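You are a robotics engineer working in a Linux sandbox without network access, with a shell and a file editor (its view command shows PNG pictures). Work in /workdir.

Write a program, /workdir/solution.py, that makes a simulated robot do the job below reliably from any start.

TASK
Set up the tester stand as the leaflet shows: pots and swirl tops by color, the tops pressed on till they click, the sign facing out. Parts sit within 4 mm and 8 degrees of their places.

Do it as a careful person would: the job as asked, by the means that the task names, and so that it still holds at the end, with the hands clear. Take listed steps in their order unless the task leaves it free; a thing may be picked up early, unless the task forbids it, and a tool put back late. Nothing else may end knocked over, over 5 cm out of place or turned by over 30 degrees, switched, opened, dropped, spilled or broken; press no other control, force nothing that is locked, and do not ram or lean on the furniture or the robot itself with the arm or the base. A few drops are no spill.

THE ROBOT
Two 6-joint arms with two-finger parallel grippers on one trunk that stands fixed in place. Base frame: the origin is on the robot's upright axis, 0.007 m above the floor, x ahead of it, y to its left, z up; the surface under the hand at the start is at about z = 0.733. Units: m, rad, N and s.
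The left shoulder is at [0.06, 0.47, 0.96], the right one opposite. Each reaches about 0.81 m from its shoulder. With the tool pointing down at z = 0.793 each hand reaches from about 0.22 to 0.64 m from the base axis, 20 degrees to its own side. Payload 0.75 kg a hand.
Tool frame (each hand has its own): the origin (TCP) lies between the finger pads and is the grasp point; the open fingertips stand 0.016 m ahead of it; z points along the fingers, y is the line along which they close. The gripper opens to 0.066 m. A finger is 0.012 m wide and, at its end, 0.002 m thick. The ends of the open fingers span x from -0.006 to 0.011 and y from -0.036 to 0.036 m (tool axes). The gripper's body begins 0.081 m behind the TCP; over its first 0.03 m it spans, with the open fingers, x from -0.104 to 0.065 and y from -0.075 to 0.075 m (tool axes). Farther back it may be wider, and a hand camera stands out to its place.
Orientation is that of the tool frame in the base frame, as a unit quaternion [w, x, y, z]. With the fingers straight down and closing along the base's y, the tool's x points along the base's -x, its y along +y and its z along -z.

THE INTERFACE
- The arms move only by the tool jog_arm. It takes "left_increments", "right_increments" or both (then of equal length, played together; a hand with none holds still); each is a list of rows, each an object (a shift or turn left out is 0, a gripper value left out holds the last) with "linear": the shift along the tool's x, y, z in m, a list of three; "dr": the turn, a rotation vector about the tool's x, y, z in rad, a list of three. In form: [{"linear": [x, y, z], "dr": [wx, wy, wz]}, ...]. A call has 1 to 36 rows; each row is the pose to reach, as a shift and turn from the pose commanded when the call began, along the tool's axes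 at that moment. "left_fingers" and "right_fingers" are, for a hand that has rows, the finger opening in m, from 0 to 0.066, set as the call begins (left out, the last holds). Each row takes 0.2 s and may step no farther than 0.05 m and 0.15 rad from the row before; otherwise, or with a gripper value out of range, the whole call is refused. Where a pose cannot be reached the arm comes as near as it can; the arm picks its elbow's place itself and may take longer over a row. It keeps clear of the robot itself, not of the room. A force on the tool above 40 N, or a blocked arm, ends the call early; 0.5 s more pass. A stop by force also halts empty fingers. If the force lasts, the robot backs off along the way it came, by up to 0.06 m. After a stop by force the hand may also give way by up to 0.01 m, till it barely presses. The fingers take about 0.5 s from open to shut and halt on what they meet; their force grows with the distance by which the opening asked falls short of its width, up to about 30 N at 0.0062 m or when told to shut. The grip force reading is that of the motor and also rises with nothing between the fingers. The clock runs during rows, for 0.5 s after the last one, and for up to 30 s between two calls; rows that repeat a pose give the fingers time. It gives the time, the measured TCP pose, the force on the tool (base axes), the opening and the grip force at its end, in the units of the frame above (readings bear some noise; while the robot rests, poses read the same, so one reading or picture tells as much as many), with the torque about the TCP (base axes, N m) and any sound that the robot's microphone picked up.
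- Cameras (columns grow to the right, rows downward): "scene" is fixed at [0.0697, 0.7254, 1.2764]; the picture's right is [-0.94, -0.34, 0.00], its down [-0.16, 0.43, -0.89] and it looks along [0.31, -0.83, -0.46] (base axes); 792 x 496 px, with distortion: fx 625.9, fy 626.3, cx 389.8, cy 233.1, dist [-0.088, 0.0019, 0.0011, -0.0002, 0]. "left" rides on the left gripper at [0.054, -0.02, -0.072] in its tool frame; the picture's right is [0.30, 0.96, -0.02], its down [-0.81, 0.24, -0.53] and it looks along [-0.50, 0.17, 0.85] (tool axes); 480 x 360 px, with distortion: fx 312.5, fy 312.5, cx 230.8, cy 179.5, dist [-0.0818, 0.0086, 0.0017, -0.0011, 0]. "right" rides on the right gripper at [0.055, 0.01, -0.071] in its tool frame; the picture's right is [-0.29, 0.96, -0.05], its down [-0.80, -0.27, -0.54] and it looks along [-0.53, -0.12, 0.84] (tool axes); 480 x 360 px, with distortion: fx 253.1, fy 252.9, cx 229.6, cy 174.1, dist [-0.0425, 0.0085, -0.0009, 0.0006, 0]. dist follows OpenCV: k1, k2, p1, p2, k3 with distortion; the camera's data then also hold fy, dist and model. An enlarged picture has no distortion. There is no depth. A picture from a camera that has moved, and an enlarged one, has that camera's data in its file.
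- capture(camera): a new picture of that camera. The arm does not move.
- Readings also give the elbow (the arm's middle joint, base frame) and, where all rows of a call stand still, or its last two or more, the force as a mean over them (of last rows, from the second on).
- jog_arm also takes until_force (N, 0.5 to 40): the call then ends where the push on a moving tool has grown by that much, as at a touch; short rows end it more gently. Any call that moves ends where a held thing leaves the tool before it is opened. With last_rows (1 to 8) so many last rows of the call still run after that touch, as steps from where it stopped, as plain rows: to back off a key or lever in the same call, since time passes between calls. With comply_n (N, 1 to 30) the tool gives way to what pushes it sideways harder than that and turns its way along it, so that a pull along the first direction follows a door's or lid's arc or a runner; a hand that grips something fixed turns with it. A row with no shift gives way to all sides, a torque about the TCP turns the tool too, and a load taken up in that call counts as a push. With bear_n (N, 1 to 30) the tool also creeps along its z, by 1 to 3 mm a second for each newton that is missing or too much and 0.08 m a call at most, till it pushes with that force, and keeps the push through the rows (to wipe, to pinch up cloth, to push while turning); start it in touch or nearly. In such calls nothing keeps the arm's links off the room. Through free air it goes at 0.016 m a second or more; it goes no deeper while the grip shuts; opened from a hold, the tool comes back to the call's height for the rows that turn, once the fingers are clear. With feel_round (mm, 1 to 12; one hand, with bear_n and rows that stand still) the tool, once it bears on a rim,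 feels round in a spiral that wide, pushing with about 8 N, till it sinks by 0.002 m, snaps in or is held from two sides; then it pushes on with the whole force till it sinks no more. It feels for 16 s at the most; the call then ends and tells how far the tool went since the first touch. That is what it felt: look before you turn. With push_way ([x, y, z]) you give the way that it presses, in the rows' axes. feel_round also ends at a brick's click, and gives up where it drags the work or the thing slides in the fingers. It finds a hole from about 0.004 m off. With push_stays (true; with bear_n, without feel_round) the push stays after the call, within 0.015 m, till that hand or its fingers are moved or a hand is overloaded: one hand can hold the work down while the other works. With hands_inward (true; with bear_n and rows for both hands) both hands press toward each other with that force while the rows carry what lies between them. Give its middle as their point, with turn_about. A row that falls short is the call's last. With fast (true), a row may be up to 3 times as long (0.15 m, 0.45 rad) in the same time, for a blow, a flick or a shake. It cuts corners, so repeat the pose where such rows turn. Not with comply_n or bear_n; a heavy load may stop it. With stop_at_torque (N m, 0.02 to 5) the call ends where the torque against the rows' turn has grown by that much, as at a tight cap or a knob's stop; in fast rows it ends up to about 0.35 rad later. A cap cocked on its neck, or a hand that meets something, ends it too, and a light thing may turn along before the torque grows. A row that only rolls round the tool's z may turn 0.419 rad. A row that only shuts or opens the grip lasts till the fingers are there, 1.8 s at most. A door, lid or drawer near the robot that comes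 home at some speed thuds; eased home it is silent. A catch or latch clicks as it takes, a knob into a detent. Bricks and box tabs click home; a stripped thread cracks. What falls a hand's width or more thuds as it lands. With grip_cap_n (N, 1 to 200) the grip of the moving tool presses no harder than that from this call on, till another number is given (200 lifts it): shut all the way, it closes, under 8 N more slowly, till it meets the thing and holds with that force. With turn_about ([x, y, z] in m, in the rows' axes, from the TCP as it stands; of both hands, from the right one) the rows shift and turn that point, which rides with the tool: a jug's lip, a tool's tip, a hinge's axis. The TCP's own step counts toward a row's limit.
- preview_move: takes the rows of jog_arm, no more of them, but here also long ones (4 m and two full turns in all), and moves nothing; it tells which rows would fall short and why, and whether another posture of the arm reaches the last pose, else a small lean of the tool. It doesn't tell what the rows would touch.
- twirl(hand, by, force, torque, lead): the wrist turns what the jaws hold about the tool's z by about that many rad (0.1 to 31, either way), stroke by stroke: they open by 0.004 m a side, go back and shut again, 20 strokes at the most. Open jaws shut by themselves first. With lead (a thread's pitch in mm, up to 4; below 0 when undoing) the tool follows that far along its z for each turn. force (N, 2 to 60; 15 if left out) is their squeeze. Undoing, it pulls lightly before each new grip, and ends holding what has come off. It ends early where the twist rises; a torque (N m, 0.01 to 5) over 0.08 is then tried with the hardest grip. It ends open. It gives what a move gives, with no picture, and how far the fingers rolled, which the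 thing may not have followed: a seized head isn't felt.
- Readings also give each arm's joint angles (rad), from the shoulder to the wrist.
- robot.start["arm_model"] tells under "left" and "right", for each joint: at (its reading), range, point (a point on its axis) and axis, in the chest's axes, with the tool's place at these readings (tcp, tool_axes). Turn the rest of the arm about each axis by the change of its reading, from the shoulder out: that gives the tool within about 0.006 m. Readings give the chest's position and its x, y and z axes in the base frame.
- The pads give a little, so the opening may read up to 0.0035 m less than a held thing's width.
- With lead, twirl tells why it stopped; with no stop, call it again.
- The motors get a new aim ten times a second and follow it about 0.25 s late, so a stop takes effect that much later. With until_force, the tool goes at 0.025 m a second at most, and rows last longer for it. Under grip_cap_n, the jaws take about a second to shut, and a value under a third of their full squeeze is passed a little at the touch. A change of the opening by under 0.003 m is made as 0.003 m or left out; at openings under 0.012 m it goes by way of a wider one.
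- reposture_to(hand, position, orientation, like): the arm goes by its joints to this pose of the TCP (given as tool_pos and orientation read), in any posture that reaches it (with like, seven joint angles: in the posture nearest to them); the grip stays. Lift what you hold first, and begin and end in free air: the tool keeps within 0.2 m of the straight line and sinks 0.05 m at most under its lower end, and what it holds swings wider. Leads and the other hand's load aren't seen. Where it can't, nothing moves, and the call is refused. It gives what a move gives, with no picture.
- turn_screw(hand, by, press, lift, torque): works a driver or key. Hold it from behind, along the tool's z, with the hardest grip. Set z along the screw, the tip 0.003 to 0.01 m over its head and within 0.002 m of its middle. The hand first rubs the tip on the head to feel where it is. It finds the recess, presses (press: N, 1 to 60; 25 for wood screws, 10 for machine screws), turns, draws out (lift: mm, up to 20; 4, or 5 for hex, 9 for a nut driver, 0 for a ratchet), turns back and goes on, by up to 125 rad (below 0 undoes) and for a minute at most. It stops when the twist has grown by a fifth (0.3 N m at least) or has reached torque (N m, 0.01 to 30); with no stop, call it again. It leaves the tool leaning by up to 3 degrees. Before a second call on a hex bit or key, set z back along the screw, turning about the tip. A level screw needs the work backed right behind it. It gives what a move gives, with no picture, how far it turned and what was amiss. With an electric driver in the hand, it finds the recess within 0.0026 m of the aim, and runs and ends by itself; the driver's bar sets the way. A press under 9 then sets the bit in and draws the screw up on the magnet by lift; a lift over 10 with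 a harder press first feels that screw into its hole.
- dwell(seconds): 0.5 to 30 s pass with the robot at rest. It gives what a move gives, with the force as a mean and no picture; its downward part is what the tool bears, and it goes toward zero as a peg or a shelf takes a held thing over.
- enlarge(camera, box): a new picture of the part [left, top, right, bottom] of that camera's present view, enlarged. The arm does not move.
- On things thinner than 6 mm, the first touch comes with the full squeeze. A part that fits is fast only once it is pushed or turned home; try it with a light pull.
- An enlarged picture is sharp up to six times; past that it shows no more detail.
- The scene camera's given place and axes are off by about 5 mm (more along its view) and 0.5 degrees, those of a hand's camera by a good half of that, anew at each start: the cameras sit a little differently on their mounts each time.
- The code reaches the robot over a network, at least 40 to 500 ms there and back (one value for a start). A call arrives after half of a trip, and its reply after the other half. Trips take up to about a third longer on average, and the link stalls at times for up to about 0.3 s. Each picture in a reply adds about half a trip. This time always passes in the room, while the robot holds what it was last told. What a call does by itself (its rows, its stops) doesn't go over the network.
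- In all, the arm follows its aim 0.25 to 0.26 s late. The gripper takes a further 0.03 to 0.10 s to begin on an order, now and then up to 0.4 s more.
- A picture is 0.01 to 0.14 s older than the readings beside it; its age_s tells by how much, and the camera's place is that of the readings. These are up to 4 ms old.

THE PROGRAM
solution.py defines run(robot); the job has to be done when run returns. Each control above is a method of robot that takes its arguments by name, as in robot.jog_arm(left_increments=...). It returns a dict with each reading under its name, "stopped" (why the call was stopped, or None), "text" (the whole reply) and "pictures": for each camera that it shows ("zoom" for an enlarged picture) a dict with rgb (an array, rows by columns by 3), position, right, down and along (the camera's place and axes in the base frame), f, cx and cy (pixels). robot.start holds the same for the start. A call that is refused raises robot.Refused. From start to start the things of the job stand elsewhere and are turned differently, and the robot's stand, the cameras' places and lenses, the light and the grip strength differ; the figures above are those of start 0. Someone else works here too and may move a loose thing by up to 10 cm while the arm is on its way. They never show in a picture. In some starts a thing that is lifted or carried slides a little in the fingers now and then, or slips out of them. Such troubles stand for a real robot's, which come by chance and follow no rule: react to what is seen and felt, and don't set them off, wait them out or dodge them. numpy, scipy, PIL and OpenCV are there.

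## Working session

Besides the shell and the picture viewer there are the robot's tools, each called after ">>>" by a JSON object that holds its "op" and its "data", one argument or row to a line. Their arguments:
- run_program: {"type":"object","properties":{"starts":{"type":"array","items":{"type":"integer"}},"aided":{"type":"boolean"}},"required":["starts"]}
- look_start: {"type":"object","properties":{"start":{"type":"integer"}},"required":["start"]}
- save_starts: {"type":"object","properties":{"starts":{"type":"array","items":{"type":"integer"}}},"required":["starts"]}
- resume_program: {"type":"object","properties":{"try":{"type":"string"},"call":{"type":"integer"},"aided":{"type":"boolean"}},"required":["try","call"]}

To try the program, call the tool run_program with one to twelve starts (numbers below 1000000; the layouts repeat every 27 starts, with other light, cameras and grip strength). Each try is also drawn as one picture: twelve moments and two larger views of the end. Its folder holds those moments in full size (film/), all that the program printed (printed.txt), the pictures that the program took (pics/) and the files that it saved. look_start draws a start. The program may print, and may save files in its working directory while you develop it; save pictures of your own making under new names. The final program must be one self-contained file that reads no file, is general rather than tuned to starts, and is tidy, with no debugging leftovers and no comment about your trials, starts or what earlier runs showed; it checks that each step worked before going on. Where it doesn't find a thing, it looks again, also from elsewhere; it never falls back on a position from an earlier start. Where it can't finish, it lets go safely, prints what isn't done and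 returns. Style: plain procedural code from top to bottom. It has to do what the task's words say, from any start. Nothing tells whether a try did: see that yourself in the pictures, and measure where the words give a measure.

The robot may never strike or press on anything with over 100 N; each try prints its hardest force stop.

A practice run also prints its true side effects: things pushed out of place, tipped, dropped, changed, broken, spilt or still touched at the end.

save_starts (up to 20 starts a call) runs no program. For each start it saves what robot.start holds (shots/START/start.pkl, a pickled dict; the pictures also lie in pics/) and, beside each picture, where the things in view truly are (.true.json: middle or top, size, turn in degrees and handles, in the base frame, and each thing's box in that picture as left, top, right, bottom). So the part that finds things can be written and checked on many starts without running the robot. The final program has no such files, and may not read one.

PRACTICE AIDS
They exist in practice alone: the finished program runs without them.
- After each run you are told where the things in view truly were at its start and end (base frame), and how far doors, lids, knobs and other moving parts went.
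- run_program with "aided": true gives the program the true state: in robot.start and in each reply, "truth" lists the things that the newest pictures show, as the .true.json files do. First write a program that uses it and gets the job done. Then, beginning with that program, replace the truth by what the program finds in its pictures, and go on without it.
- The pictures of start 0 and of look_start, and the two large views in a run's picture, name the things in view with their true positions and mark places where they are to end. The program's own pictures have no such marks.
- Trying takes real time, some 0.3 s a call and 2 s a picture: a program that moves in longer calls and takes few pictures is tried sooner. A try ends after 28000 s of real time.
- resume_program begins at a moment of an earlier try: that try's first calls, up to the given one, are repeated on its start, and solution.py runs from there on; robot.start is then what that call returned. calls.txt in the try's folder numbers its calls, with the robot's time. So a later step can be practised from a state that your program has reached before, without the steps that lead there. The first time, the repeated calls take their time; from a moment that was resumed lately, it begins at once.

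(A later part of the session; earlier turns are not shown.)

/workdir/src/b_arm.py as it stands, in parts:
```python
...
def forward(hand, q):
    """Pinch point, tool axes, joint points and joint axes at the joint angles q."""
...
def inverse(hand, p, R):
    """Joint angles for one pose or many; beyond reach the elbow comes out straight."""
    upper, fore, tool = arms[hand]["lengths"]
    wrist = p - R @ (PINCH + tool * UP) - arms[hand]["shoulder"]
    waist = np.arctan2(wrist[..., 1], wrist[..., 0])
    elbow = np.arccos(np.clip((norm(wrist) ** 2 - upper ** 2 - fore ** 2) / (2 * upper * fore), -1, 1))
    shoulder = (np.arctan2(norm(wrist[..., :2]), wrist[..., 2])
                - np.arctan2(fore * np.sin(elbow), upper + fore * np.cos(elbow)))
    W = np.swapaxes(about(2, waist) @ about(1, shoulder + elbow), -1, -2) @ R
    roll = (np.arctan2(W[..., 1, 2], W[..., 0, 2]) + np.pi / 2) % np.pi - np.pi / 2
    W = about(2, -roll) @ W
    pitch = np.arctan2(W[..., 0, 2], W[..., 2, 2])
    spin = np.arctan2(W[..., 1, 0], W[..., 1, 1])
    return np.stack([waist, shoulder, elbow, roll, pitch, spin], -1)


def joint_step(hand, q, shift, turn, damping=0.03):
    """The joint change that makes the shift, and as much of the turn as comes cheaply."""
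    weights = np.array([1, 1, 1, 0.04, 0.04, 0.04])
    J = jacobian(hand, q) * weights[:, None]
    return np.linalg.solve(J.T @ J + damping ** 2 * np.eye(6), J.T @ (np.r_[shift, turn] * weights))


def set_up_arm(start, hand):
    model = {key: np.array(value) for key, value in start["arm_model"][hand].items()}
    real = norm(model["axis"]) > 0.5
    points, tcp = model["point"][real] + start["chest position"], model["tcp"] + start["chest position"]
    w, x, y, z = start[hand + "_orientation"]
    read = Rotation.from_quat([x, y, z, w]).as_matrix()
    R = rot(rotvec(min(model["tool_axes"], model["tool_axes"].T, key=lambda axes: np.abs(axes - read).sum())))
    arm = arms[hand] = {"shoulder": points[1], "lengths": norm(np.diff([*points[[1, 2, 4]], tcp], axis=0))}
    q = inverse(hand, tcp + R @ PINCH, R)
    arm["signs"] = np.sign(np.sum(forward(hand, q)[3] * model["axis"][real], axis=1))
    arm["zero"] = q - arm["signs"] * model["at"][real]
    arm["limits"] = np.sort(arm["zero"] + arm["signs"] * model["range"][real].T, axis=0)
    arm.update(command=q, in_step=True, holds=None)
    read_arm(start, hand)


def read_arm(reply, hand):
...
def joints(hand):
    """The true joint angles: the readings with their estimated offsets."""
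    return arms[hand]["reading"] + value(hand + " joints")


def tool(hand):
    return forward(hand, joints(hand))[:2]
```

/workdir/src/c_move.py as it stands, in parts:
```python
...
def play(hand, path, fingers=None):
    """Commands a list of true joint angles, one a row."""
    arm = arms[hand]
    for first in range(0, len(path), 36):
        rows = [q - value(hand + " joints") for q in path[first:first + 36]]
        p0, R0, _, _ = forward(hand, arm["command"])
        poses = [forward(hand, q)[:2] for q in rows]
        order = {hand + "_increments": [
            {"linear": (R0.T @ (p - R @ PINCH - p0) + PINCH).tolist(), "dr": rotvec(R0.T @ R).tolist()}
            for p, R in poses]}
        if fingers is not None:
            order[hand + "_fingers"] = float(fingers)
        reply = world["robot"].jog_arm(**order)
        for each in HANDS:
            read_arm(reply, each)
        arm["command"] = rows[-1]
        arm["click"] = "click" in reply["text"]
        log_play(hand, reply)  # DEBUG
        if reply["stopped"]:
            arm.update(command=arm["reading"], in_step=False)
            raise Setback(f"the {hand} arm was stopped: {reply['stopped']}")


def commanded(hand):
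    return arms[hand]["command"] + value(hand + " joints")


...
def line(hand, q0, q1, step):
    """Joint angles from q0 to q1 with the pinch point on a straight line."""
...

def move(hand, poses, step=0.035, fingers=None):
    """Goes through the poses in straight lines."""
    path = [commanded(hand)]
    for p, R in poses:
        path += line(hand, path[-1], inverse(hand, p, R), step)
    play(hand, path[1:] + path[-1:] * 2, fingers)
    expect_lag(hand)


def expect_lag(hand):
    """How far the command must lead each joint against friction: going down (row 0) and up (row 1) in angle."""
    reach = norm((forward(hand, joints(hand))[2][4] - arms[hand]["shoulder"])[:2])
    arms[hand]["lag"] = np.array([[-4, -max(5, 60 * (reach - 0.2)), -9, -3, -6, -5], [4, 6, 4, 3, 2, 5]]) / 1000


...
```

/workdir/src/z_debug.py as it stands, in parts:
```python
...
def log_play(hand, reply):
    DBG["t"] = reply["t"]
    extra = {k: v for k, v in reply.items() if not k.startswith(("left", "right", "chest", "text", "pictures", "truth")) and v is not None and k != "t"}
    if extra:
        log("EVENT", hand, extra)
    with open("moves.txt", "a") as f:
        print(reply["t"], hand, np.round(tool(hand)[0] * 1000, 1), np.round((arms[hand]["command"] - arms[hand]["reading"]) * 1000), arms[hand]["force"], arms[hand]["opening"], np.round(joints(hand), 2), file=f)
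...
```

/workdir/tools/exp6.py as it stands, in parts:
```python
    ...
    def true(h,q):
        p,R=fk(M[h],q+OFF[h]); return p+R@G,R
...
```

View /workdir/tmp/m.png

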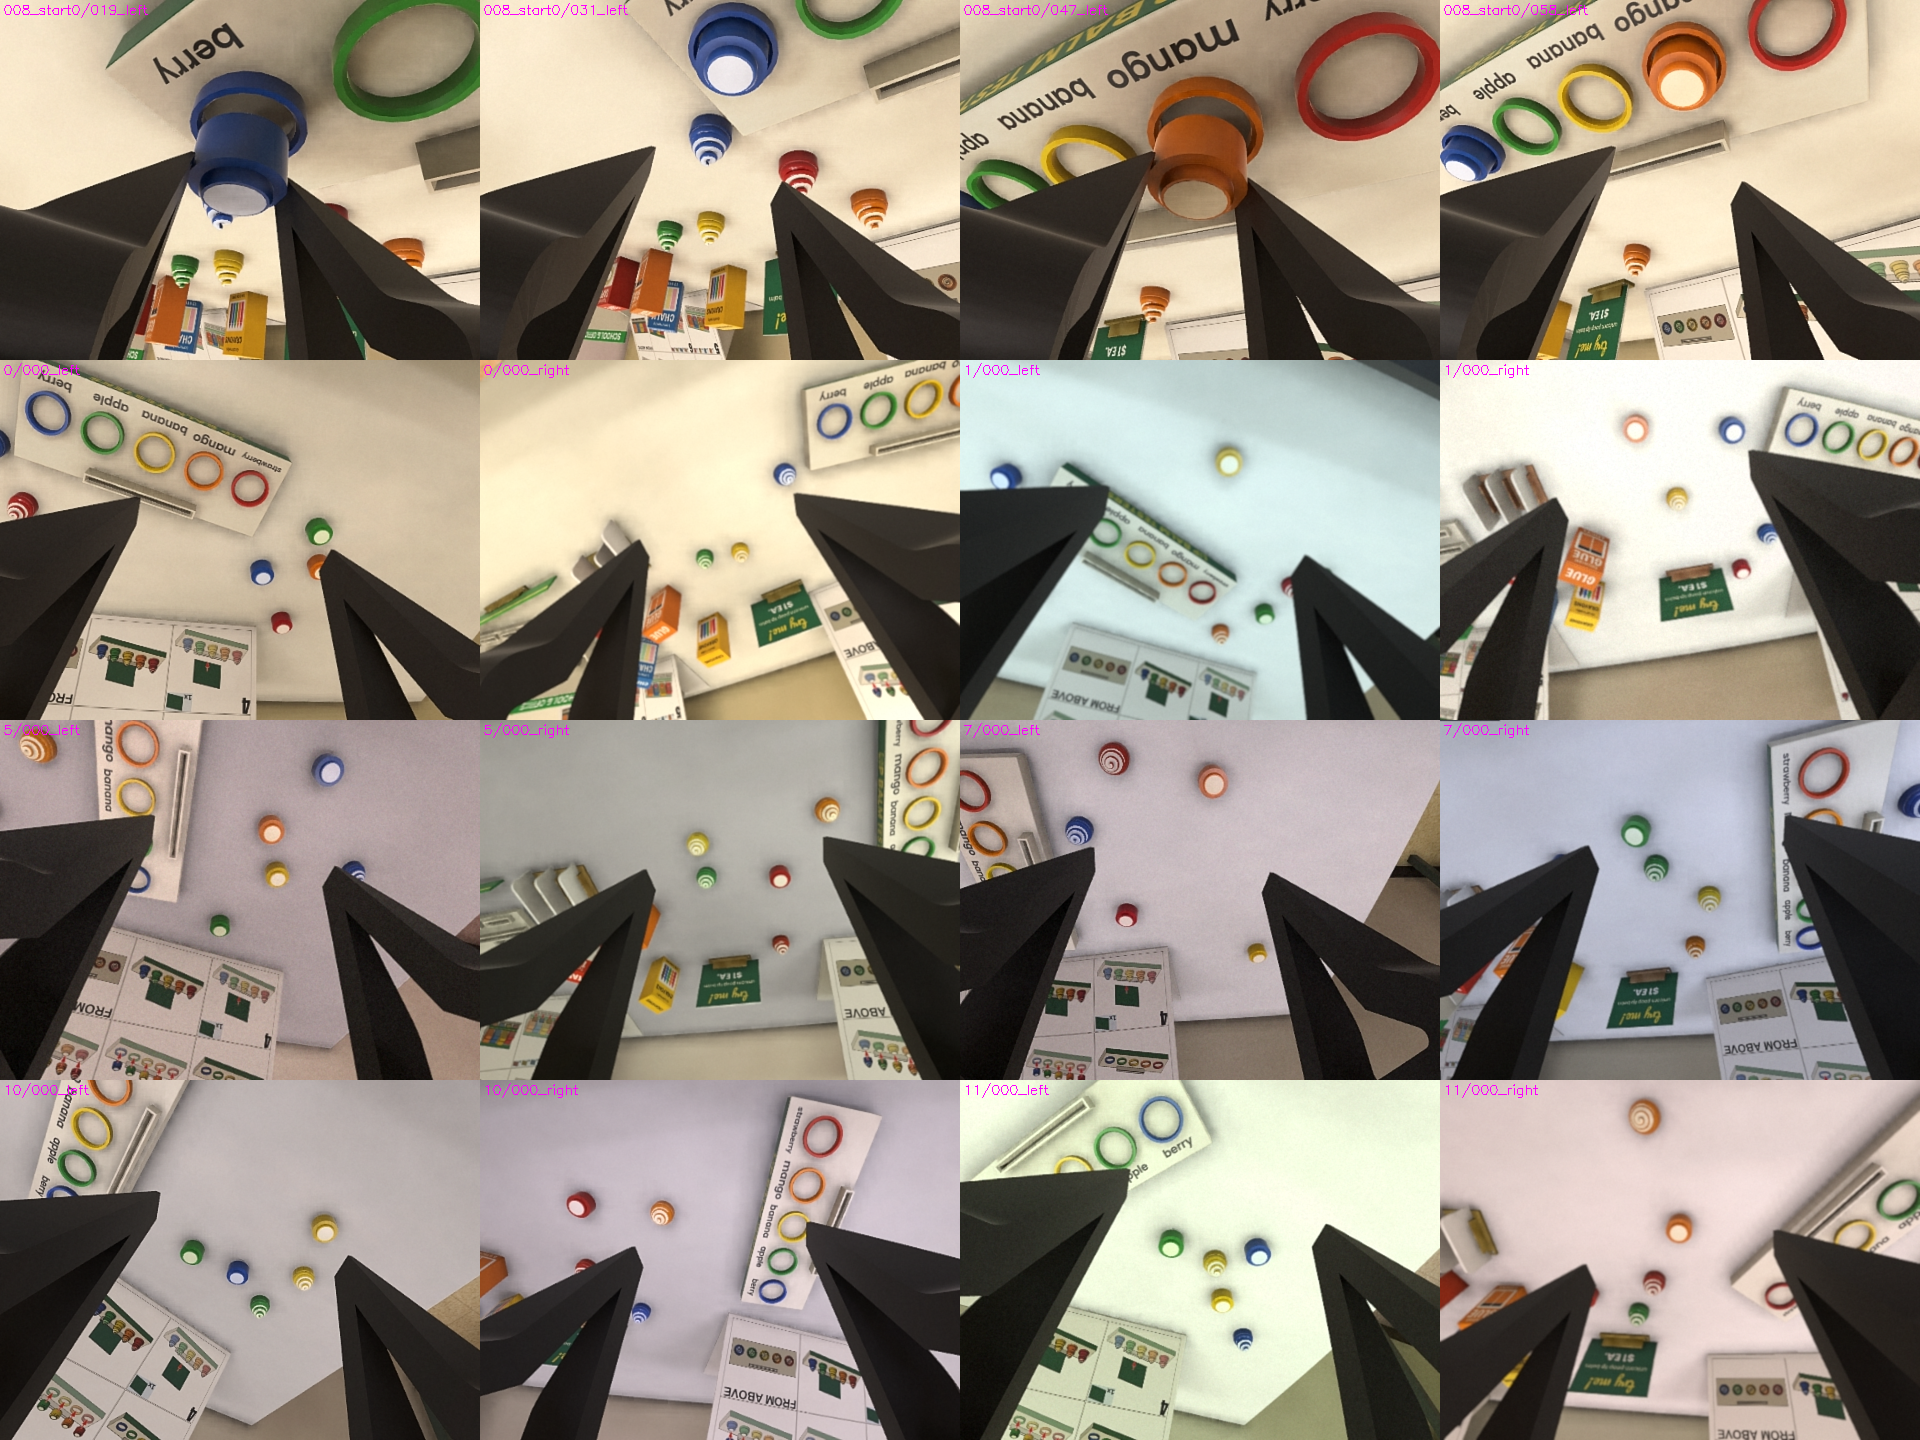

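```bash
cd /workdir && cat > src/a_head.py <<'EOF'
"""Sets up the lip balm tester stand: pots into their rings, tops pressed on, sign into its slot.

The hand cameras find the parts by fitting their outlines. One Kalman filter holds the poses of all
parts together with the table's height, the kit's size and the errors of the arms and cameras.
"""
import itertools

import cv2
import numpy as np
from scipy.spatial.transform import Rotation

HANDS = ("left", "right")
OTHER = {"left": "right", "right": "left"}
SIDE = {"left": 1, "right": -1}
UP = np.array([0.0, 0.0, 1.0])
EYE = np.eye(3)
MM = 0.001

PINCH = np.array([3.5, 0, 14]) * MM  # where the fingertips hold a part, in the tool frame
STIFFNESS = np.array([43, 265, 227, 10.4, 37, 10.4])  # N m / rad, shoulder to wrist
WIDE = 66 * MM

COLOURS = ("red", "orange", "yellow", "green", "blue")  # the rings, from the left as seen from the front
HUES = np.radians([1, 25, 48, 125, -134])
HUE_WIDTHS = np.radians([14, 13, 15, 36, 40])
GREEN, DARK = 3, 5
POTS = [colour + " pot" for colour in COLOURS]
TOPS = [colour + " top" for colour in COLOURS]

# The kit in mm at its nominal size. Each thing's origin is the middle of its foot; the stand's front is -y.
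PITCH, RING_Y, DECK, SHOULDER = 58, -8, 26, 20.3
SLOT_Y, SLOT_TOP = 43, 44
SIGN_WIDTH, SIGN_HEIGHT = 120, 105
RADIUS = 16.8

arms = {}
things = {}
world = {}


class Setback(Exception):
    """A step did not work out and may be tried again."""


def rot(vector):
    return Rotation.from_rotvec(vector).as_matrix()


def rotvec(matrix):
    return Rotation.from_matrix(matrix).as_rotvec()


def about(axis, angle):
    return rot(np.multiply.outer(angle, EYE[axis]))


def norm(vector):
    return np.linalg.norm(vector, axis=-1)


def heading(vector):
    return np.arctan2(vector[1], vector[0])


def kind(name):
    return name.split()[-1]


EOF
cat > src/d_filter.py <<'EOF'
# ---------------------------------------------------------------- what is known, and how well

def value(name):
    return world["mean"][world["slots"][name]]


def scaled(millimetres):
    return np.multiply(millimetres, MM * value("size")[0])


def believe(name, mean, spread):
    """Starts the estimate of a group of states afresh."""
    if name not in world["slots"]:
        world["slots"][name] = slice(len(world["mean"]), len(world["mean"]) + len(spread))
        world.update(mean=np.pad(world["mean"], (0, len(spread))), cov=np.pad(world["cov"], (0, len(spread))))
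    slot = world["slots"][name]
    world["mean"][slot] = mean
    world["cov"][slot] = world["cov"][:, slot] = 0
    doubt(name, spread)


def doubt(name, spread):
    slot = world["slots"][name]
    world["cov"][slot, slot] += np.diag(np.square(spread))


def leeway(millimetres, degrees):
    return np.r_[np.ones(3) * millimetres * MM, np.ones(3) * np.radians(degrees)]


def put(name, on, p, R, slack, share=1.0):
    """The thing now rides on another. It may move there by the slack, and is known to this share of it."""
    p0, R0 = pose(on)
    things[name] = {"on": on, "axes": R0.T @ R, "slack": slack}
    believe(name, np.r_[R0.T @ (p - p0), 0, 0, 0], slack * share)


def frame(name, posture):
    """Place and axes in the base frame, and the twist that a unit of each state gives them."""
    twist = np.zeros((6, len(world["mean"])))
    if name == "table":
        twist[2, world["slots"][name]] = 1
        return value(name) * UP, EYE, twist
    if name in HANDS:
        p, R, points, axes = forward(name, posture[name]["reading"] + value(name + " joints"))
        twist[:, world["slots"][name + " joints"]] = np.c_[np.cross(points, axes), axes].T
        return p, R, twist
    p, R, twist = frame(things[name]["on"], posture)
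    p = p + R @ value(name)[:3]
    twist[:, world["slots"][name]] = np.block([[R, np.cross(p, R.T).T], [0 * R, R]])
    return p, R @ rot(value(name)[3:]) @ things[name]["axes"], twist


def pose(name, posture=arms):
    return frame(name, posture)[:2]


def seat(name):
    """Where the part's foot belongs, and the stand's axes."""
    p, R = pose("stand")
    if name == "sign":
        return p + R @ scaled([0, SLOT_Y, DECK]), R
    along = PITCH * (COLOURS.index(name.split()[0]) - 2)
    return p + R @ scaled([along, RING_Y, DECK + SHOULDER * (name in TOPS)]), R


def set_up(robot):
    for record in (arms, things, world):
        record.clear()
    world.update(robot=robot, mean=np.zeros(0), cov=np.zeros((0, 0)), slots={}, clutter=np.zeros((0, 3)))
    believe("table", 0.74, [0.012])
    believe("size", 1, [0.05])
    for hand in HANDS:
        set_up_arm(robot.start, hand)
        believe(hand + " joints", 0, np.radians([0.6, 0.5, 0.6, 1.5, 1.2, 2.8]))
        p, R = tool(hand)
        lens, axes = camera_pose(robot.start["pictures"][hand])
        arms[hand]["mount"] = R.T @ (lens - p), R.T @ axes
        put(hand + " fingers", hand, p - R @ PINCH, R, leeway(0.3, 0))
        put(hand + " bracket", hand, lens, axes, leeway(2.5, 0.25))
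        put(hand + " camera", hand + " bracket", lens, axes, leeway(0.2, 0.06))


EOF
cat > src/e_see.py <<'EOF'
# ---------------------------------------------------------------- shapes

def lathe(profile, x=0, y=0):
    """Points on circles, each given as radius and height."""
    angles = np.linspace(0, 2 * np.pi, 40, endpoint=False)
    return np.vstack([np.c_[x + r * np.cos(angles), y + r * np.sin(angles), z + 0 * angles] for r, z in profile])


def grid(*ranges):
    return np.stack(np.meshgrid(*ranges, indexing="ij"), -1).reshape(-1, len(ranges)).astype(float)


def piece(colour, level, rough, *hulls):
    """What the convex hulls have in common: how strongly it is coloured (0 white, -1 unknown)
    and how true its outline is, in mm (0 leaves the outline out)."""
    return {"colour": colour, "level": level, "rough": rough * MM, "hulls": hulls}


def make_shapes():
    half = [-SIGN_WIDTH / 2, SIGN_WIDTH / 2]
    shapes = {"stand": [piece(0, -1, 0, grid([x - 13, x + 13], [SLOT_Y - 6, SLOT_Y + 6], [DECK, SLOT_TOP]))
                        for x in range(-52, 53, 26)],
              "sign": [piece(GREEN, 1, 0.5, grid(half, [y], [0, SIGN_HEIGHT])) for y in (-1.5, 1.5)]
              + [piece(GREEN, 0, 0, grid(half, [-1.5, 1.5], [0, SIGN_HEIGHT]))]}
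    for colour, (pot, top) in enumerate(zip(POTS, TOPS)):
        at = PITCH * (colour - 2), RING_Y
        shapes["stand"] += [piece(colour, 1, 0.4, lathe([(22.4, DECK), (22.4, DECK + 7)], *at)),
                            piece(colour, 0, 0.6, lathe([(18.1, DECK)], *at), lathe([(18.1, DECK + 7.1)], *at))]
        shapes[pot] = [piece(colour, 1, 0.4, lathe([(RADIUS, 0), (RADIUS, SHOULDER)])),
                       piece(colour, 1, 0.6, lathe([(13, SHOULDER), (13, 24.5)])),
                       piece(colour, 0, 0.4, lathe([(10.5, 24.8)]))]
        shapes[top] = [piece(colour, 1, 0.4, lathe([(RADIUS, 0), (RADIUS, 10)])),
                       piece(colour, 1, 1.5, lathe([(16.3, 10), (16.3, 14), (14, 18)])),
                       piece(colour, 0.6, 2.5, lathe([(14, 18), (11, 25), (2, 36)]))]
    return shapes


SHAPES = make_shapes()


def shape(name, posture):
    """The thing's pieces and the length of their unit."""
    if kind(name) != "fingers":
        return SHAPES.get(name, []), scaled(1)
    tip, waist = grid([-1.2, 8.7], [-0.1, 1.7], [16]), grid([-10.3, 14.3], [2.4, 13.2], [-10])
    root, gap = grid([-16, 18], [3, 17], [-25]), np.array([0, posture[things[name]["on"]]["opening"] / MM / 2, 0])
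    return [piece(DARK, 1, rough, (np.vstack(points) + gap) * [1, side, 1])
            for side in (-1, 1) for rough, points in ((0.2, (tip, waist)), (0, (waist, root)))], MM


# ---------------------------------------------------------------- pictures

def camera_pose(picture):
    axes = np.transpose([picture["right"], picture["down"], picture["along"]])
    return np.array(picture["position"]), rot(rotvec(axes))


def grow(mask, pixels):
    return cv2.dilate(mask.astype(np.uint8), cv2.getStructuringElement(cv2.MORPH_ELLIPSE, (2 * pixels + 1,) * 2)) > 0


def develop(hand, picture):
    """Straightens and white-balances a picture and splits it into the kit's colours and the fingers' black."""
    lens, axes = camera_pose(picture)
    offset, mount = arms[hand]["mount"]
    p, R, _, _ = forward(hand, arms[hand]["reading"])
    step = joint_step(hand, arms[hand]["reading"], lens - axes @ mount.T @ offset - p, rotvec(axes @ mount.T @ R.T), 0.01)
    arms[hand]["reading"] = arms[hand]["reading"] + step
    K = np.array([[picture["f"], 0, picture["cx"]], [0, picture.get("fy", picture["f"]), picture["cy"]], [0, 0, 1]])
    rgb = cv2.undistort(picture["rgb"], K, np.array(picture.get("dist", [0] * 5), float)).astype(np.float32)
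    some = rgb[::4, ::4].reshape(-1, 3)
    rgb /= np.median(some[some.min(axis=1) >= np.percentile(some.min(axis=1), 70)], axis=0)
    red, green, blue = cv2.split(rgb)
    low, high = np.minimum.reduce([red, green, blue]), np.maximum.reduce([red, green, blue])
    a, b = red - (green + blue) / 2, 0.866 * (green - blue)
    chroma, hue = np.hypot(a, b), np.arctan2(cv2.GaussianBlur(b, (0, 0), 1), cv2.GaussianBlur(a, (0, 0), 1))
    off_hue = np.abs((hue - HUES[:, None, None] + np.pi) % (2 * np.pi) - np.pi) / HUE_WIDTHS[:, None, None]
    tints = np.clip(3 - 2 * off_hue, 0, 1) * chroma / (high + 0.25)
    black = cv2.morphologyEx(np.uint8((high < 0.3) & (chroma < 0.06)), cv2.MORPH_OPEN, np.ones((5, 5)))
    return {"camera": hand + " camera", "posture": {each: dict(arms[each]) for each in HANDS},
            "rgb": rgb,  # DEBUG
            "f": K.diagonal()[:2], "centre": K[:2, 2], "black": grow(black, 4), "nearest": off_hue.argmin(axis=0),
            "tints": np.float32([*tints, np.clip(0.5 - high, 0, 0.3)]), "shade": np.float32(chroma / 2 - low)}


def project(view, camera, points):
    inside = (points - camera[0]) @ camera[1]
    return inside[..., :2] / np.maximum(inside[..., 2:], MM) * view["f"] + view["centre"], inside[..., 2]


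def ground(view, pixel, height):
    """The point at this height over the table that the pixel shows."""
    lens, axes = pose(view["camera"], view["posture"])
    ray = axes @ np.r_[(pixel - view["centre"]) / view["f"], 1]
    return lens + ray * (value("table") + height - lens[2]) / min(ray[2], -0.01)


def pixels_at(image, pixels, outside):
    """The values of a picture of labels at these pixels."""
    u, v = np.moveaxis(np.round(pixels).astype(int), -1, 0)
    inside = (u >= 2) & (v >= 2) & (u < image.shape[1] - 2) & (v < image.shape[0] - 2)
    return np.where(inside, image[v * inside, u * inside], outside)


def draw(view):
    """The pieces of all known things as the picture should show them, and which of them each pixel shows."""
    camera, size = pose(view["camera"], view["posture"]), view["black"].shape[::-1]
    drawn = [dict(piece(0, 0, 0), name=None, distance=np.inf)]
    for name in things:
        pieces, unit = shape(name, view["posture"])
        p, R = pose(name, view["posture"]) if pieces else camera
        for each in pieces:
            points = p + unit * np.array(each["hulls"]) @ R.T
            pixels, depth = project(view, camera, points)
            if depth.min() > 0.01 and (pixels[0].max(axis=0) > 0).all() and (pixels[0].min(axis=0) < size).all():
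                corners = [cv2.convexHull(np.float32(hull), returnPoints=False)[:, 0] for hull in pixels]
                drawn.append(dict(each, name=name, distance=norm(points.mean(axis=(0, 1)) - camera[0]),
                                  hulls=[hull[index] for hull, index in zip(points, corners)],
                                  polygons=[np.float32(hull[index]) for hull, index in zip(pixels, corners)]))
    drawn.sort(key=lambda each: -each["distance"])
    labels = np.zeros(view["black"].shape, np.uint8)
    for label, each in enumerate(drawn[1:], 1):
        polygon = each["polygons"][0] if len(each["polygons"]) == 1 else cv2.intersectConvexConvex(*each["polygons"])[1]
        if polygon is not None:
            cv2.fillConvexPoly(labels, np.int32(np.round(polygon * 8)), label, shift=3)
    return drawn, labels


def match(view, name, radius=0.025):
    """How well the picture shows the thing near its believed place (up to 1), the shift in pixels at
    which it does, and the area of it that is in view, in square metres."""
    drawn, labels = draw(view)
    level, colour = (np.array([each[key] for each in drawn])[labels] for key in ("level", "colour"))
    mine = [each["name"] == name for each in drawn]
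    own = np.array(mine)[labels] & (level > 0)
    clear = ~grow((level != 0) & ~own, 2) & ~(view["black"] & (kind(name) != "fingers"))
    if (own & clear).sum() < 30:
        return 0, None, 0
    pixel = min(each["distance"] for each in itertools.compress(drawn, mine)) / view["f"][0]
    zoom = min(1, pixel / (1.5 * MM))
    reach = int(radius * zoom / pixel)

    def small(image):
        return cv2.resize(np.float32(image), None, fx=zoom, fy=zoom, interpolation=cv2.INTER_AREA)

    x, y, w, h = cv2.boundingRect(np.uint8(grow(small(own) > 0, 8)))

    def slide(image, template):
        image = np.pad(image, reach)[y:y + h + 2 * reach, x:x + w + 2 * reach]
        return cv2.matchTemplate(image, np.float32(template[y:y + h, x:x + w]), cv2.TM_CCORR)

    mask, sums = small(clear), 0
    for each in np.unique(colour[own]):
        seen, meant = (cv2.GaussianBlur(small(image), (0, 0), 0.8)
                       for image in (np.minimum(view["tints"][each], 0.4), level * own * (colour == each)))
        window = grow(meant > 0.3, 7)
        sums += np.array([slide(mask, window), slide(mask * seen, window), slide(mask * seen ** 2, window),
                          slide(mask, meant), slide(mask, meant ** 2), slide(mask * seen, meant)])
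    count, seen, seen2, meant, meant2, both = sums
    count = np.maximum(count, 1)
    spread = np.abs((seen2 - seen ** 2 / count + 0.0003 * count) * (meant2 - meant ** 2 / count + 0.03 * meant2.max()))
    scores = (both - seen * meant / count) / np.sqrt(spread + 1e-9)
    _, score, _, best = cv2.minMaxLoc(scores)
    return score, (np.array(best) - reach) / zoom, (own & clear).sum() * pixel ** 2


def outline(view, name):
    """Points on the thing's outline that stand out against white: place, outward normal, colour, roughness."""
    drawn, labels = draw(view)
    rows = [np.zeros((0, 7))]
    for each in drawn:
        if each["name"] == name and each["rough"]:
            for hull, polygon in zip(each["hulls"], each["polygons"]):
                sides = np.roll(polygon, -1, axis=0) - polygon
                run = np.r_[0, np.cumsum(norm(sides))]
                marks = np.arange(1, run[-1] - 0.5, max(3, run[-1] / 64))
                along = sides[np.searchsorted(run, marks, "right") - 1]
                normals = along[:, ::-1] * [1, -1] / norm(along)[:, None] * (1 if each["level"] else -1)
                points = np.transpose([np.interp(marks, run, np.r_[column, column[0]]) for column in hull.T])
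                rows.append(np.c_[points, normals, np.tile([each["colour"], each["rough"]], (len(marks), 1))])
    rows = np.vstack(rows)
    pixels = project(view, pose(view["camera"], view["posture"]), rows[:, :3])[0]
    probes = pixels + np.multiply.outer([-2.5, -1.3, 1.6, 3], rows[:, 3:5])
    shown = pixels_at(labels, probes, 0)
    own = np.array([each["name"] == name and each["level"] > 0 for each in drawn])
    white = np.array([each["level"] == 0 for each in drawn])
    hidden = pixels_at(view["black"] & (kind(name) != "fingers"), probes[1:], True).any(axis=0)
    rows = rows[own[shown[:2]].all(axis=0) & white[shown[2:]].all(axis=0) & ~hidden]
    return rows[:, :3], rows[:, 3:5], rows[:, 5].astype(int), rows[:, 6]


def edges(view, pixels, normals, colours, striped, reach):
    """How far out along each normal the colour really ends, and whether it does."""
    steps = np.arange(-reach - 4, reach + 4.1, 0.5)
    lines = np.float32(pixels[:, None] + steps[:, None] * normals[:, None])
    tint = sum(cv2.remap(view["tints"][each], lines, None, cv2.INTER_LINEAR) * (colours == each)[:, None]
               for each in set(colours))
    tint[striped] = np.maximum.accumulate(tint[striped, ::-1], axis=1)[:, ::-1]
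    drop = (tint[:, 5:-11] - 1.6 * tint[:, 12:-4]) * (1 - 0.4 * np.abs(steps[8:-8]) / reach)
    offsets, between = steps[drop.argmax(axis=1) + 8], steps[1:] - 0.25
    slope = np.minimum(np.diff(cv2.remap(view["shade"], lines, None, cv2.INTER_LINEAR)), 0) ** 2 + 1e-9
    for _ in range(3):
        weights = slope * np.clip(2.5 - np.abs(between - offsets[:, None]), 0, 1)
        offsets = weights @ between / weights.sum(axis=1)
    return offsets, drop.max(axis=1) > 0.06


def sight(view, name, may_move=False):
    """Fits the thing's outline to the picture and, if it fits, takes that into the filter."""
    score, shift, _ = match(view, name)
    note(view, name, score=score)  # DEBUG
    if score < 0.5:
        return False
    believe("blur", 0, [0.3])
    before, firm = world["mean"], world["cov"].copy()
    doubt(name, things[name]["slack"])
    loose, fits = world["cov"], False
    for reach in (0, 8, 6, 4, 3, 3):
        points, normals, colours, rough = outline(view, name)
        if len(points) < 14:
            fits = False
            break
        lens, axes, camera_twist = frame(view["camera"], view["posture"])
        origin, _, twist = frame(name, view["posture"])
        pixels, depth = project(view, (lens, axes), points)
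        sigma = np.hypot(1, rough * view["f"][0] / depth)
        if reach:
            reach = int(reach * max(1, 0.6 * MM * view["f"][0] / np.median(depth)))
            miss, found = edges(view, pixels, normals, colours, rough > 2 * MM, reach)
            weights = found / (1 + (miss / np.maximum(0.6 * sigma, reach / 4)) ** 2) / sigma ** 2
            fits = np.average(found & (np.abs(miss) < 1.3 * sigma), weights=sigma ** -2) > 0.6
            note(view, name, pixels=pixels, normals=normals, miss=miss, found=found, sigma=sigma, points=points)  # DEBUG
        else:
            miss, weights = normals @ shift, np.full(len(points), 4 / len(points))
        slopes = np.c_[normals * view["f"], -np.sum(normals * (pixels - view["centre"]), axis=1)] @ axes.T / depth[:, None]
        growth = np.sum(slopes * (points - origin), axis=1) / value("size") * (name in SHAPES)
        G = np.c_[slopes, np.cross(points, slopes), growth, np.ones(len(points))]
        A = np.vstack([twist - camera_twist] + [np.eye(len(before))[world["slots"][key]] for key in ("size", "blur")])
        information, pull = G.T * weights @ G, G.T * weights @ (miss + G @ A @ (world["mean"] - before))
        gains = [cov @ A.T @ np.linalg.inv(np.eye(8) + information @ A @ cov @ A.T) for cov in (firm, loose)]
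        world["mean"] = before + gains[1] @ pull
    world.update(mean=before, cov=firm)
    if not fits:
        return False
    moved = bool(pull @ A @ (gains[1] - gains[0]) @ pull > 16)
    note(view, name, chi=pull @ A @ (gains[1] - gains[0]) @ pull)  # DEBUG
    if moved and not may_move:
        return False
    cov = (firm, loose)[moved]
    cov = cov - gains[moved] @ information @ A @ cov
    world.update(mean=before + gains[moved] @ pull, cov=(cov + cov.T) / 2)
    return True


def study(view, wanted):
    """Takes in the wanted things, and others that have kept their places; gives the names of those seen."""
    believe(view["camera"], 0, things[view["camera"]]["slack"])
    others = [name for name in things if things[name]["on"] == "table" and name not in wanted]
    return [name for name in [*wanted, *others] if name in things and sight(view, name, name in wanted)]


def snap(hand):
    return develop(hand, world["robot"].capture(camera=hand)["pictures"][hand])


EOF
python3 - <<'EOF'
import re
s=open('/workdir/src/b_arm.py').read()
if not s.endswith('\n\n\n'): open('/workdir/src/b_arm.py','w').write(s.rstrip('\n')+'\n\n\n')
s=open('/workdir/src/c_move.py').read()
s=s.replace('arm["click"] = "click" in reply["text"]','arm["heard"] += str(reply.get("heard") or "")')
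open('/workdir/src/c_move.py','w').write(s.rstrip('\n')+'\n\n\n')
s=open('/workdir/src/b_arm.py').read().replace('in_step=True, holds=None','in_step=True, holds=None, heard=""')
open('/workdir/src/b_arm.py','w').write(s)
EOF
cat > tmp/q.py <<'EOF'
import pickle,json,glob,numpy as np
src=''.join(open(f'src/{n}.py').read() for n in('a_head','b_arm','c_move','d_filter','e_see')); exec(src)
class R_: pass
r=R_(); r.start=pickle.load(open('shots/0/start.pkl','rb')); set_up(r)
print(arms['left']['limits'].round(2),arms['right']['limits'].round(2))
for s in range(14):
    T={}
    for f in glob.glob(f'shots/{s}/pics/*.true.json'):
        for t in json.load(open(f))['things']: T[t['name']+str(t['centre'])]=t
    P=[t for t in T.values() if 'pot' in t['name'] or 'swirl' in t['name']]; O=[t for t in T.values() if not any(k in t['name'] for k in('tester','swirl'))]
    d={}
    for o in O: d[o['name']]=min(d.get(o['name'],9),round(min(np.hypot(*(np.array(o['centre'])-p['centre'])[:2]) for p in P),3))
    print(s,{k:float(v) for k,v in d.items()})
EOF
python3 tmp/q.py
```

```text
[[-3.05 -1.62 -0.16 -3.05 -1.83 -3.06]
 [ 3.05  1.42  2.91  3.05  2.2   3.05]] [[-3.05 -1.62 -0.16 -3.05 -1.83 -3.05]
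 [ 3.05  1.42  2.91  3.05  2.2   3.06]]
0 {'shelf divider': 0.14, 'glue stick pack': 0.126}
1 {'shelf divider': 0.18, 'glue stick pack': 0.167}
2 {'shelf divider': 0.184, 'glue stick pack': 0.181}
3 {'shelf divider': 0.202, 'glue stick pack': 0.184, 'crayon box': 0.155}
4 {'shelf divider': 0.161, 'glue stick pack': 0.082, 'crayon box': 0.116}
5 {'glue stick pack': 0.141, 'shelf divider': 0.206}
6 {}
7 {'glue stick pack': 0.168}
8 {'glue stick pack': 0.167, 'shelf divider': 0.218}
9 {'leaflet': 0.232, 'glue stick pack': 0.14, 'shelf divider': 0.215}
10 {}
11 {'shelf divider': 0.186}
12 {'shelf divider': 0.146, 'glue stick pack': 0.173}
13 {}
```

```bash
cd /workdir && cat > src/f_plan.py <<'EOF'
# ---------------------------------------------------------------- room for the hand

def make_solids():
    rings = [lathe([(22, DECK + 7)], PITCH * index, RING_Y)[::4] for index in range(-2, 3)]
    return {"pot": lathe([(17, 0), (17, 10), (17, 20), (10, 25)])[::3],
            "top": lathe([(17, 0), (17, 10), (15, 18), (11, 27), (3, 36)])[::3],
            "sign": grid(np.linspace(-0.5, 0.5, 11) * SIGN_WIDTH, [0], np.linspace(0, SIGN_HEIGHT, 10)),
            "stand": np.vstack([grid(np.linspace(-150, 150, 26), np.linspace(-55, 55, 8), [DECK]), *rings,
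                                grid(np.linspace(-65, 65, 12), [SLOT_Y - 6, SLOT_Y + 6], [SLOT_TOP])])}


SOLIDS = make_solids()
# The gripper as boxes in the tool frame, in mm: ranges of x, |y| and z. A finger's y counts from its pad.
FINGER_BOXES = np.array([[[-4, 11], [0, 5], [8, 16]], [[-8, 13], [0, 11], [-4, 8]], [[-13, 16], [0, 16], [-16, -4]],
                         [[-24, 26], [0, 20], [-45, -16]], [[-32, 32], [0, 24], [-70, -45]]])
BODY_BOXES = np.array([[[-38, 35], [-80, 80], [-115, -66]], [[30, 70], [-40, 40], [-115, -70]],
                       [[-115, -30], [-30, 30], [-160, -88]], [[-45, 45], [-45, 45], [-230, -110]]])


def solid(name):
    p, R = pose(name)
    return p + scaled(SOLIDS[kind(name)]) @ R.T


def obstacles(*but):
    """Points on everything that stands on the table."""
    return np.vstack([world["clutter"]] + [solid(name) for name in things if name in SHAPES
                                           and name not in but and things[name]["on"] not in HANDS])


def clearance(p, R, opening, points, load=()):
    """For each of the poses, the gap between the gripper and the points or the table."""
    boxes = np.vstack([FINGER_BOXES * MM + [[0], [opening / 2], [0]], BODY_BOXES * MM, *load])
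    middles, halves = boxes.mean(axis=2) - PINCH, np.diff(boxes)[..., 0] / 2
    gaps = []
    for place, axes in zip(np.broadcast_to(p, (len(R), 3)), R):
        near = (points[norm(points - place) < 0.2] - place) @ axes
        near[:, 1] = np.abs(near[:, 1])
        beyond = np.abs(near[:, None] - middles) - halves
        lowest = place[2] + middles @ [axes[2, 0], -abs(axes[2, 1]), axes[2, 2]] - halves @ np.abs(axes[2])
        gaps.append(np.min(norm(np.maximum(beyond, 0)) + np.minimum(beyond.max(axis=2), 0),
                           initial=lowest.min() - value("table")[0] + 0.01))
    return np.array(gaps)


def strain(hand, p, R):
    """How awkward the poses are: a stretched arm, a straight wrist, a joint near its stop."""
    q, (low, high) = inverse(hand, p, R), arms[hand]["limits"] + value(hand + " joints")
    margin = np.minimum(q - low, high - q).min(axis=-1)
    terms = [(0.9 - q[..., 2]) / 0.4, (0.5 - np.abs(q[..., 4])) / 0.15, (0.1 - margin) / 0.05, np.abs(q[..., 3]) / 1.2]
    return np.where((q[..., 2] < 0.2) | (margin < 0.02), NEVER, np.sum(np.maximum(terms, 0) ** 2, axis=0))


def trouble(hand, p, R, opening, points, room=0.012):
    """Strain and want of room for each of the poses."""
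    p = np.broadcast_to(p, (len(R), 3))
    cost = strain(hand, p, R)
    able = cost < 12
    gaps = clearance(p[able], R[able], opening, points)
    cost[able] += 6 * np.maximum(1 - gaps / room, 0) ** 2 + 10 * (gaps < 0)
    return np.where(able, cost, NEVER)


def leaning(azimuth, lean):
    """Tool axes that point down, and by the lean toward the azimuth."""
    return about(2, azimuth) @ about(1, np.pi - lean)


def travel(hand, p, R, fingers=None):
    """Goes to the pose, over whatever is in the way."""
    arm, points = arms[hand], obstacles()
    here, axes = forward(hand, commanded(hand))[:2]
    load = []
    if arm["holds"]:
        held = (solid(arm["holds"]) - tool(hand)[0]) @ tool(hand)[1] + PINCH
        load = [[np.c_[held.min(axis=0), held.max(axis=0)]]]
    ways = []
    for level in min(here[2], p[2]) + np.array([0, 0.03, 0.06, 0.1, 0.15, 0.2]):
        path = route(hand, [(np.maximum(here, [-9, -9, level]), axes), (np.maximum(p, [-9, -9, level]), R), (p, R)], 0.03)
        places, turns = zip(*(forward(hand, q)[:2] for q in path))
        gaps = clearance(np.array(places), turns, max(fingers or 0, arm["opening"]), points, load)
        ways.append((gaps.min(), path))
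        if gaps.min() > min(0.025, gaps[0] - MM, gaps[-1] - MM):
            break
    follow(hand, max(ways, key=lambda way: way[0])[1], fingers)


def park(hand):
    p = np.array([0.31, 0.44 * SIDE[hand], value("table")[0] + 0.26])
    if norm(tool(hand)[0] - p) > 0.04:
        travel(hand, p, leaning(0, 0))


def aim(hand, target, distance, turn=0, lean=0):
    """Takes a picture of the target, with the hand turned and leaning about as wished (degrees)."""
    offset, mount = arms[hand]["mount"]
    turns, leans, distances = grid(turn + np.arange(-40, 41, 20), np.arange(-30, 51, 10), distance * np.array([1, 1.2, 1.5])).T
    R = leaning(heading(target - arms[hand]["shoulder"]) + np.radians(turns), np.radians(leans))
    p = target - R @ offset - distances[:, None] * (R @ mount @ [0, -0.15, 1])
    cost = trouble(hand, p, R, WIDE, obstacles(), 0.06) + 100 * (p[:, 2] < value("table") + 0.1)
    best = np.argmin(cost + ((turns - turn) / 20) ** 2 + ((leans - lean) / 15) ** 2 + 10 * distances / distance)
    travel(hand, p[best], R[best], None if arms[hand]["holds"] else WIDE)
    return snap(hand)


EOF
python3 - <<'EOF'
s=open('/workdir/src/c_move.py').read()
a=s.index('def move(hand'); b=s.index('def expect_lag')
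s=s[:a]+'''def route(hand, poses, step):
    path = [commanded(hand)]
    for p, R in poses:
        path += line(hand, path[-1], inverse(hand, p, R), step)
    return path[1:]


def follow(hand, path, fingers=None):
    play(hand, path + path[-1:] * 2, fingers)
    expect_lag(hand)


def move(hand, p, R, step=0.012):
    follow(hand, route(hand, [(p, R)], step))


def fall_in_step(hand):
    """Rows count from the last command, which a stop shifts; this sets it anew. The hand must be in free air."""
    arm = arms[hand]
    q = arm["reading"]
    p, R, _, _ = forward(hand, q)
    reply = world["robot"].reposture_to(
        hand=hand, position=(p - R @ PINCH).tolist(), orientation=np.roll(Rotation.from_matrix(R).as_quat(), 1).tolist(),
        like=np.insert((q - arm["zero"]) * arm["signs"], 2, 0).tolist())
    read_arm(reply, hand)
    arm.update(command=q, in_step=True)
    log_play(hand, reply)  # DEBUG


'''+s[b:]
open('/workdir/src/c_move.py','w').write(s)
s=open('/workdir/src/a_head.py').read().replace('MM = 0.001\n','MM = 0.001\nNEVER = 1000.0  # the cost of what cannot be done\n')
open('/workdir/src/a_head.py','w').write(s)
s=open('/workdir/src/b_arm.py').read().replace('(2 * upper * fore), -1, 1))','(2 * upper * fore), -1, 0.99))').replace('the elbow comes out straight','the elbow comes out nearly straight')
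open('/workdir/src/b_arm.py','w').write(s)
EOF
cat > src/z_debug.py <<'EOF'
# DEBUG-BEGIN
import copy, pickle, time
DBG = {"out": None, "t": 0, "views": [], "truth": {}, "calls": 0, "n": 0}
np.set_printoptions(linewidth=200, suppress=True, precision=3)


def log(*a):
    if DBG["out"] is None:
        DBG["out"] = open("out.txt", "w")
    print(f"[{DBG['t']:.0f} #{DBG['calls']}]", *a, file=DBG["out"], flush=True)


def log_play(hand, reply):
    DBG["t"] = reply["t"]
    DBG["calls"] += 1
    extra = {k: v for k, v in reply.items() if not k.startswith(("left", "right", "chest", "text", "pictures", "truth")) and v is not None and k != "t"}
    if extra:
        log("EVENT", hand, extra)
    with open("moves.txt", "a") as f:
        print(DBG["calls"], reply["t"], hand, np.round(tool(hand)[0] * 1000, 1), np.round((arms[hand]["command"] - arms[hand]["reading"]) * 1000), arms[hand]["force"], arms[hand]["opening"], np.round(joints(hand), 2), file=f)


def note(view, name, **what):
    view.setdefault("notes", {}).setdefault(name, {}).update(what)


def snap(hand):
    reply = world["robot"].capture(camera=hand)
    DBG["calls"] += 1
    for t in reply.get("truth") or []:
        DBG["truth"][t["name"].replace("tester ", "").replace("swirl ", "")] = dict(t, call=DBG["calls"])
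    picture = dict(reply["pictures"][hand])
    picture["rgb"] = cv2.imencode(".png", picture["rgb"])[1]
    with open("looks.pkl", "ab") as f:
        pickle.dump({"call": DBG["calls"], "hand": hand, "picture": picture, "truth": DBG["truth"], "arms": arms, "things": things,
                     "world": {k: v for k, v in world.items() if k != "robot"}, "start": None if DBG["n"] else world["robot"].start}, f)
    DBG["n"] += 1
    return develop(hand, reply["pictures"][hand])


def err(name):
    t = DBG["truth"].get(name)
    if t is None or name not in things:
        return "-"
    p, R = pose(name)
    c = p + R[:, 2] * scaled({"pot": 12.5, "top": 18, "sign": 52.5, "stand": 22}[kind(name)])
    yaw = f" yaw{(np.degrees(heading(R[:, 0])) - t['yaw'] + 180) % 360 - 180:.1f}" if name in ("sign", "stand") else ""
    return f"{name} err{np.round((c - t['centre']) * 1000, 1).tolist()} tilt {np.degrees(np.arccos(min(1, R[2, 2]))):.1f}/{t['tilt']}{yaw}" + ("" if t["call"] == DBG["calls"] else " (old)")
# DEBUG-END
EOF
cat > tools/build.sh <<'EOF'
#!/bin/bash
# build.sh [final | experiment.py]
cd /workdir
if [ "$1" = final ]; then
  cat src/[a-y]_*.py | grep -v '# DEBUG' | sed -e :a -e '/^\n*$/{$d;N;ba' -e '}' > solution.py
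else
  cat src/[a-z]_*.py $1 > solution.py
fi
python3 -m py_compile solution.py && wc -l solution.py
EOF
chmod +x tools/build.sh
cat > tmp/exp.py <<'EOF'
def run(robot):
    set_up(robot)
    z=.74
    for hand in HANDS: park(hand); fall_in_step(hand)
    for hand in HANDS:
        s=SIDE[hand]
        for x,y,d,turn,lean in ((.58,.33,.42,0,0),(.36,.28,.4,20,-20),(.55,.22,.36,50,0),(.45,0,.38,0,-10),(.47,0.05,.3,-40,20),(.47,0,.3,40,10)):
            aim(hand,np.array([x,y*s,z]),d,turn*s,lean)
        park(hand)
EOF
tools/build.sh tmp/exp.py
```

```text
779 solution.py
```

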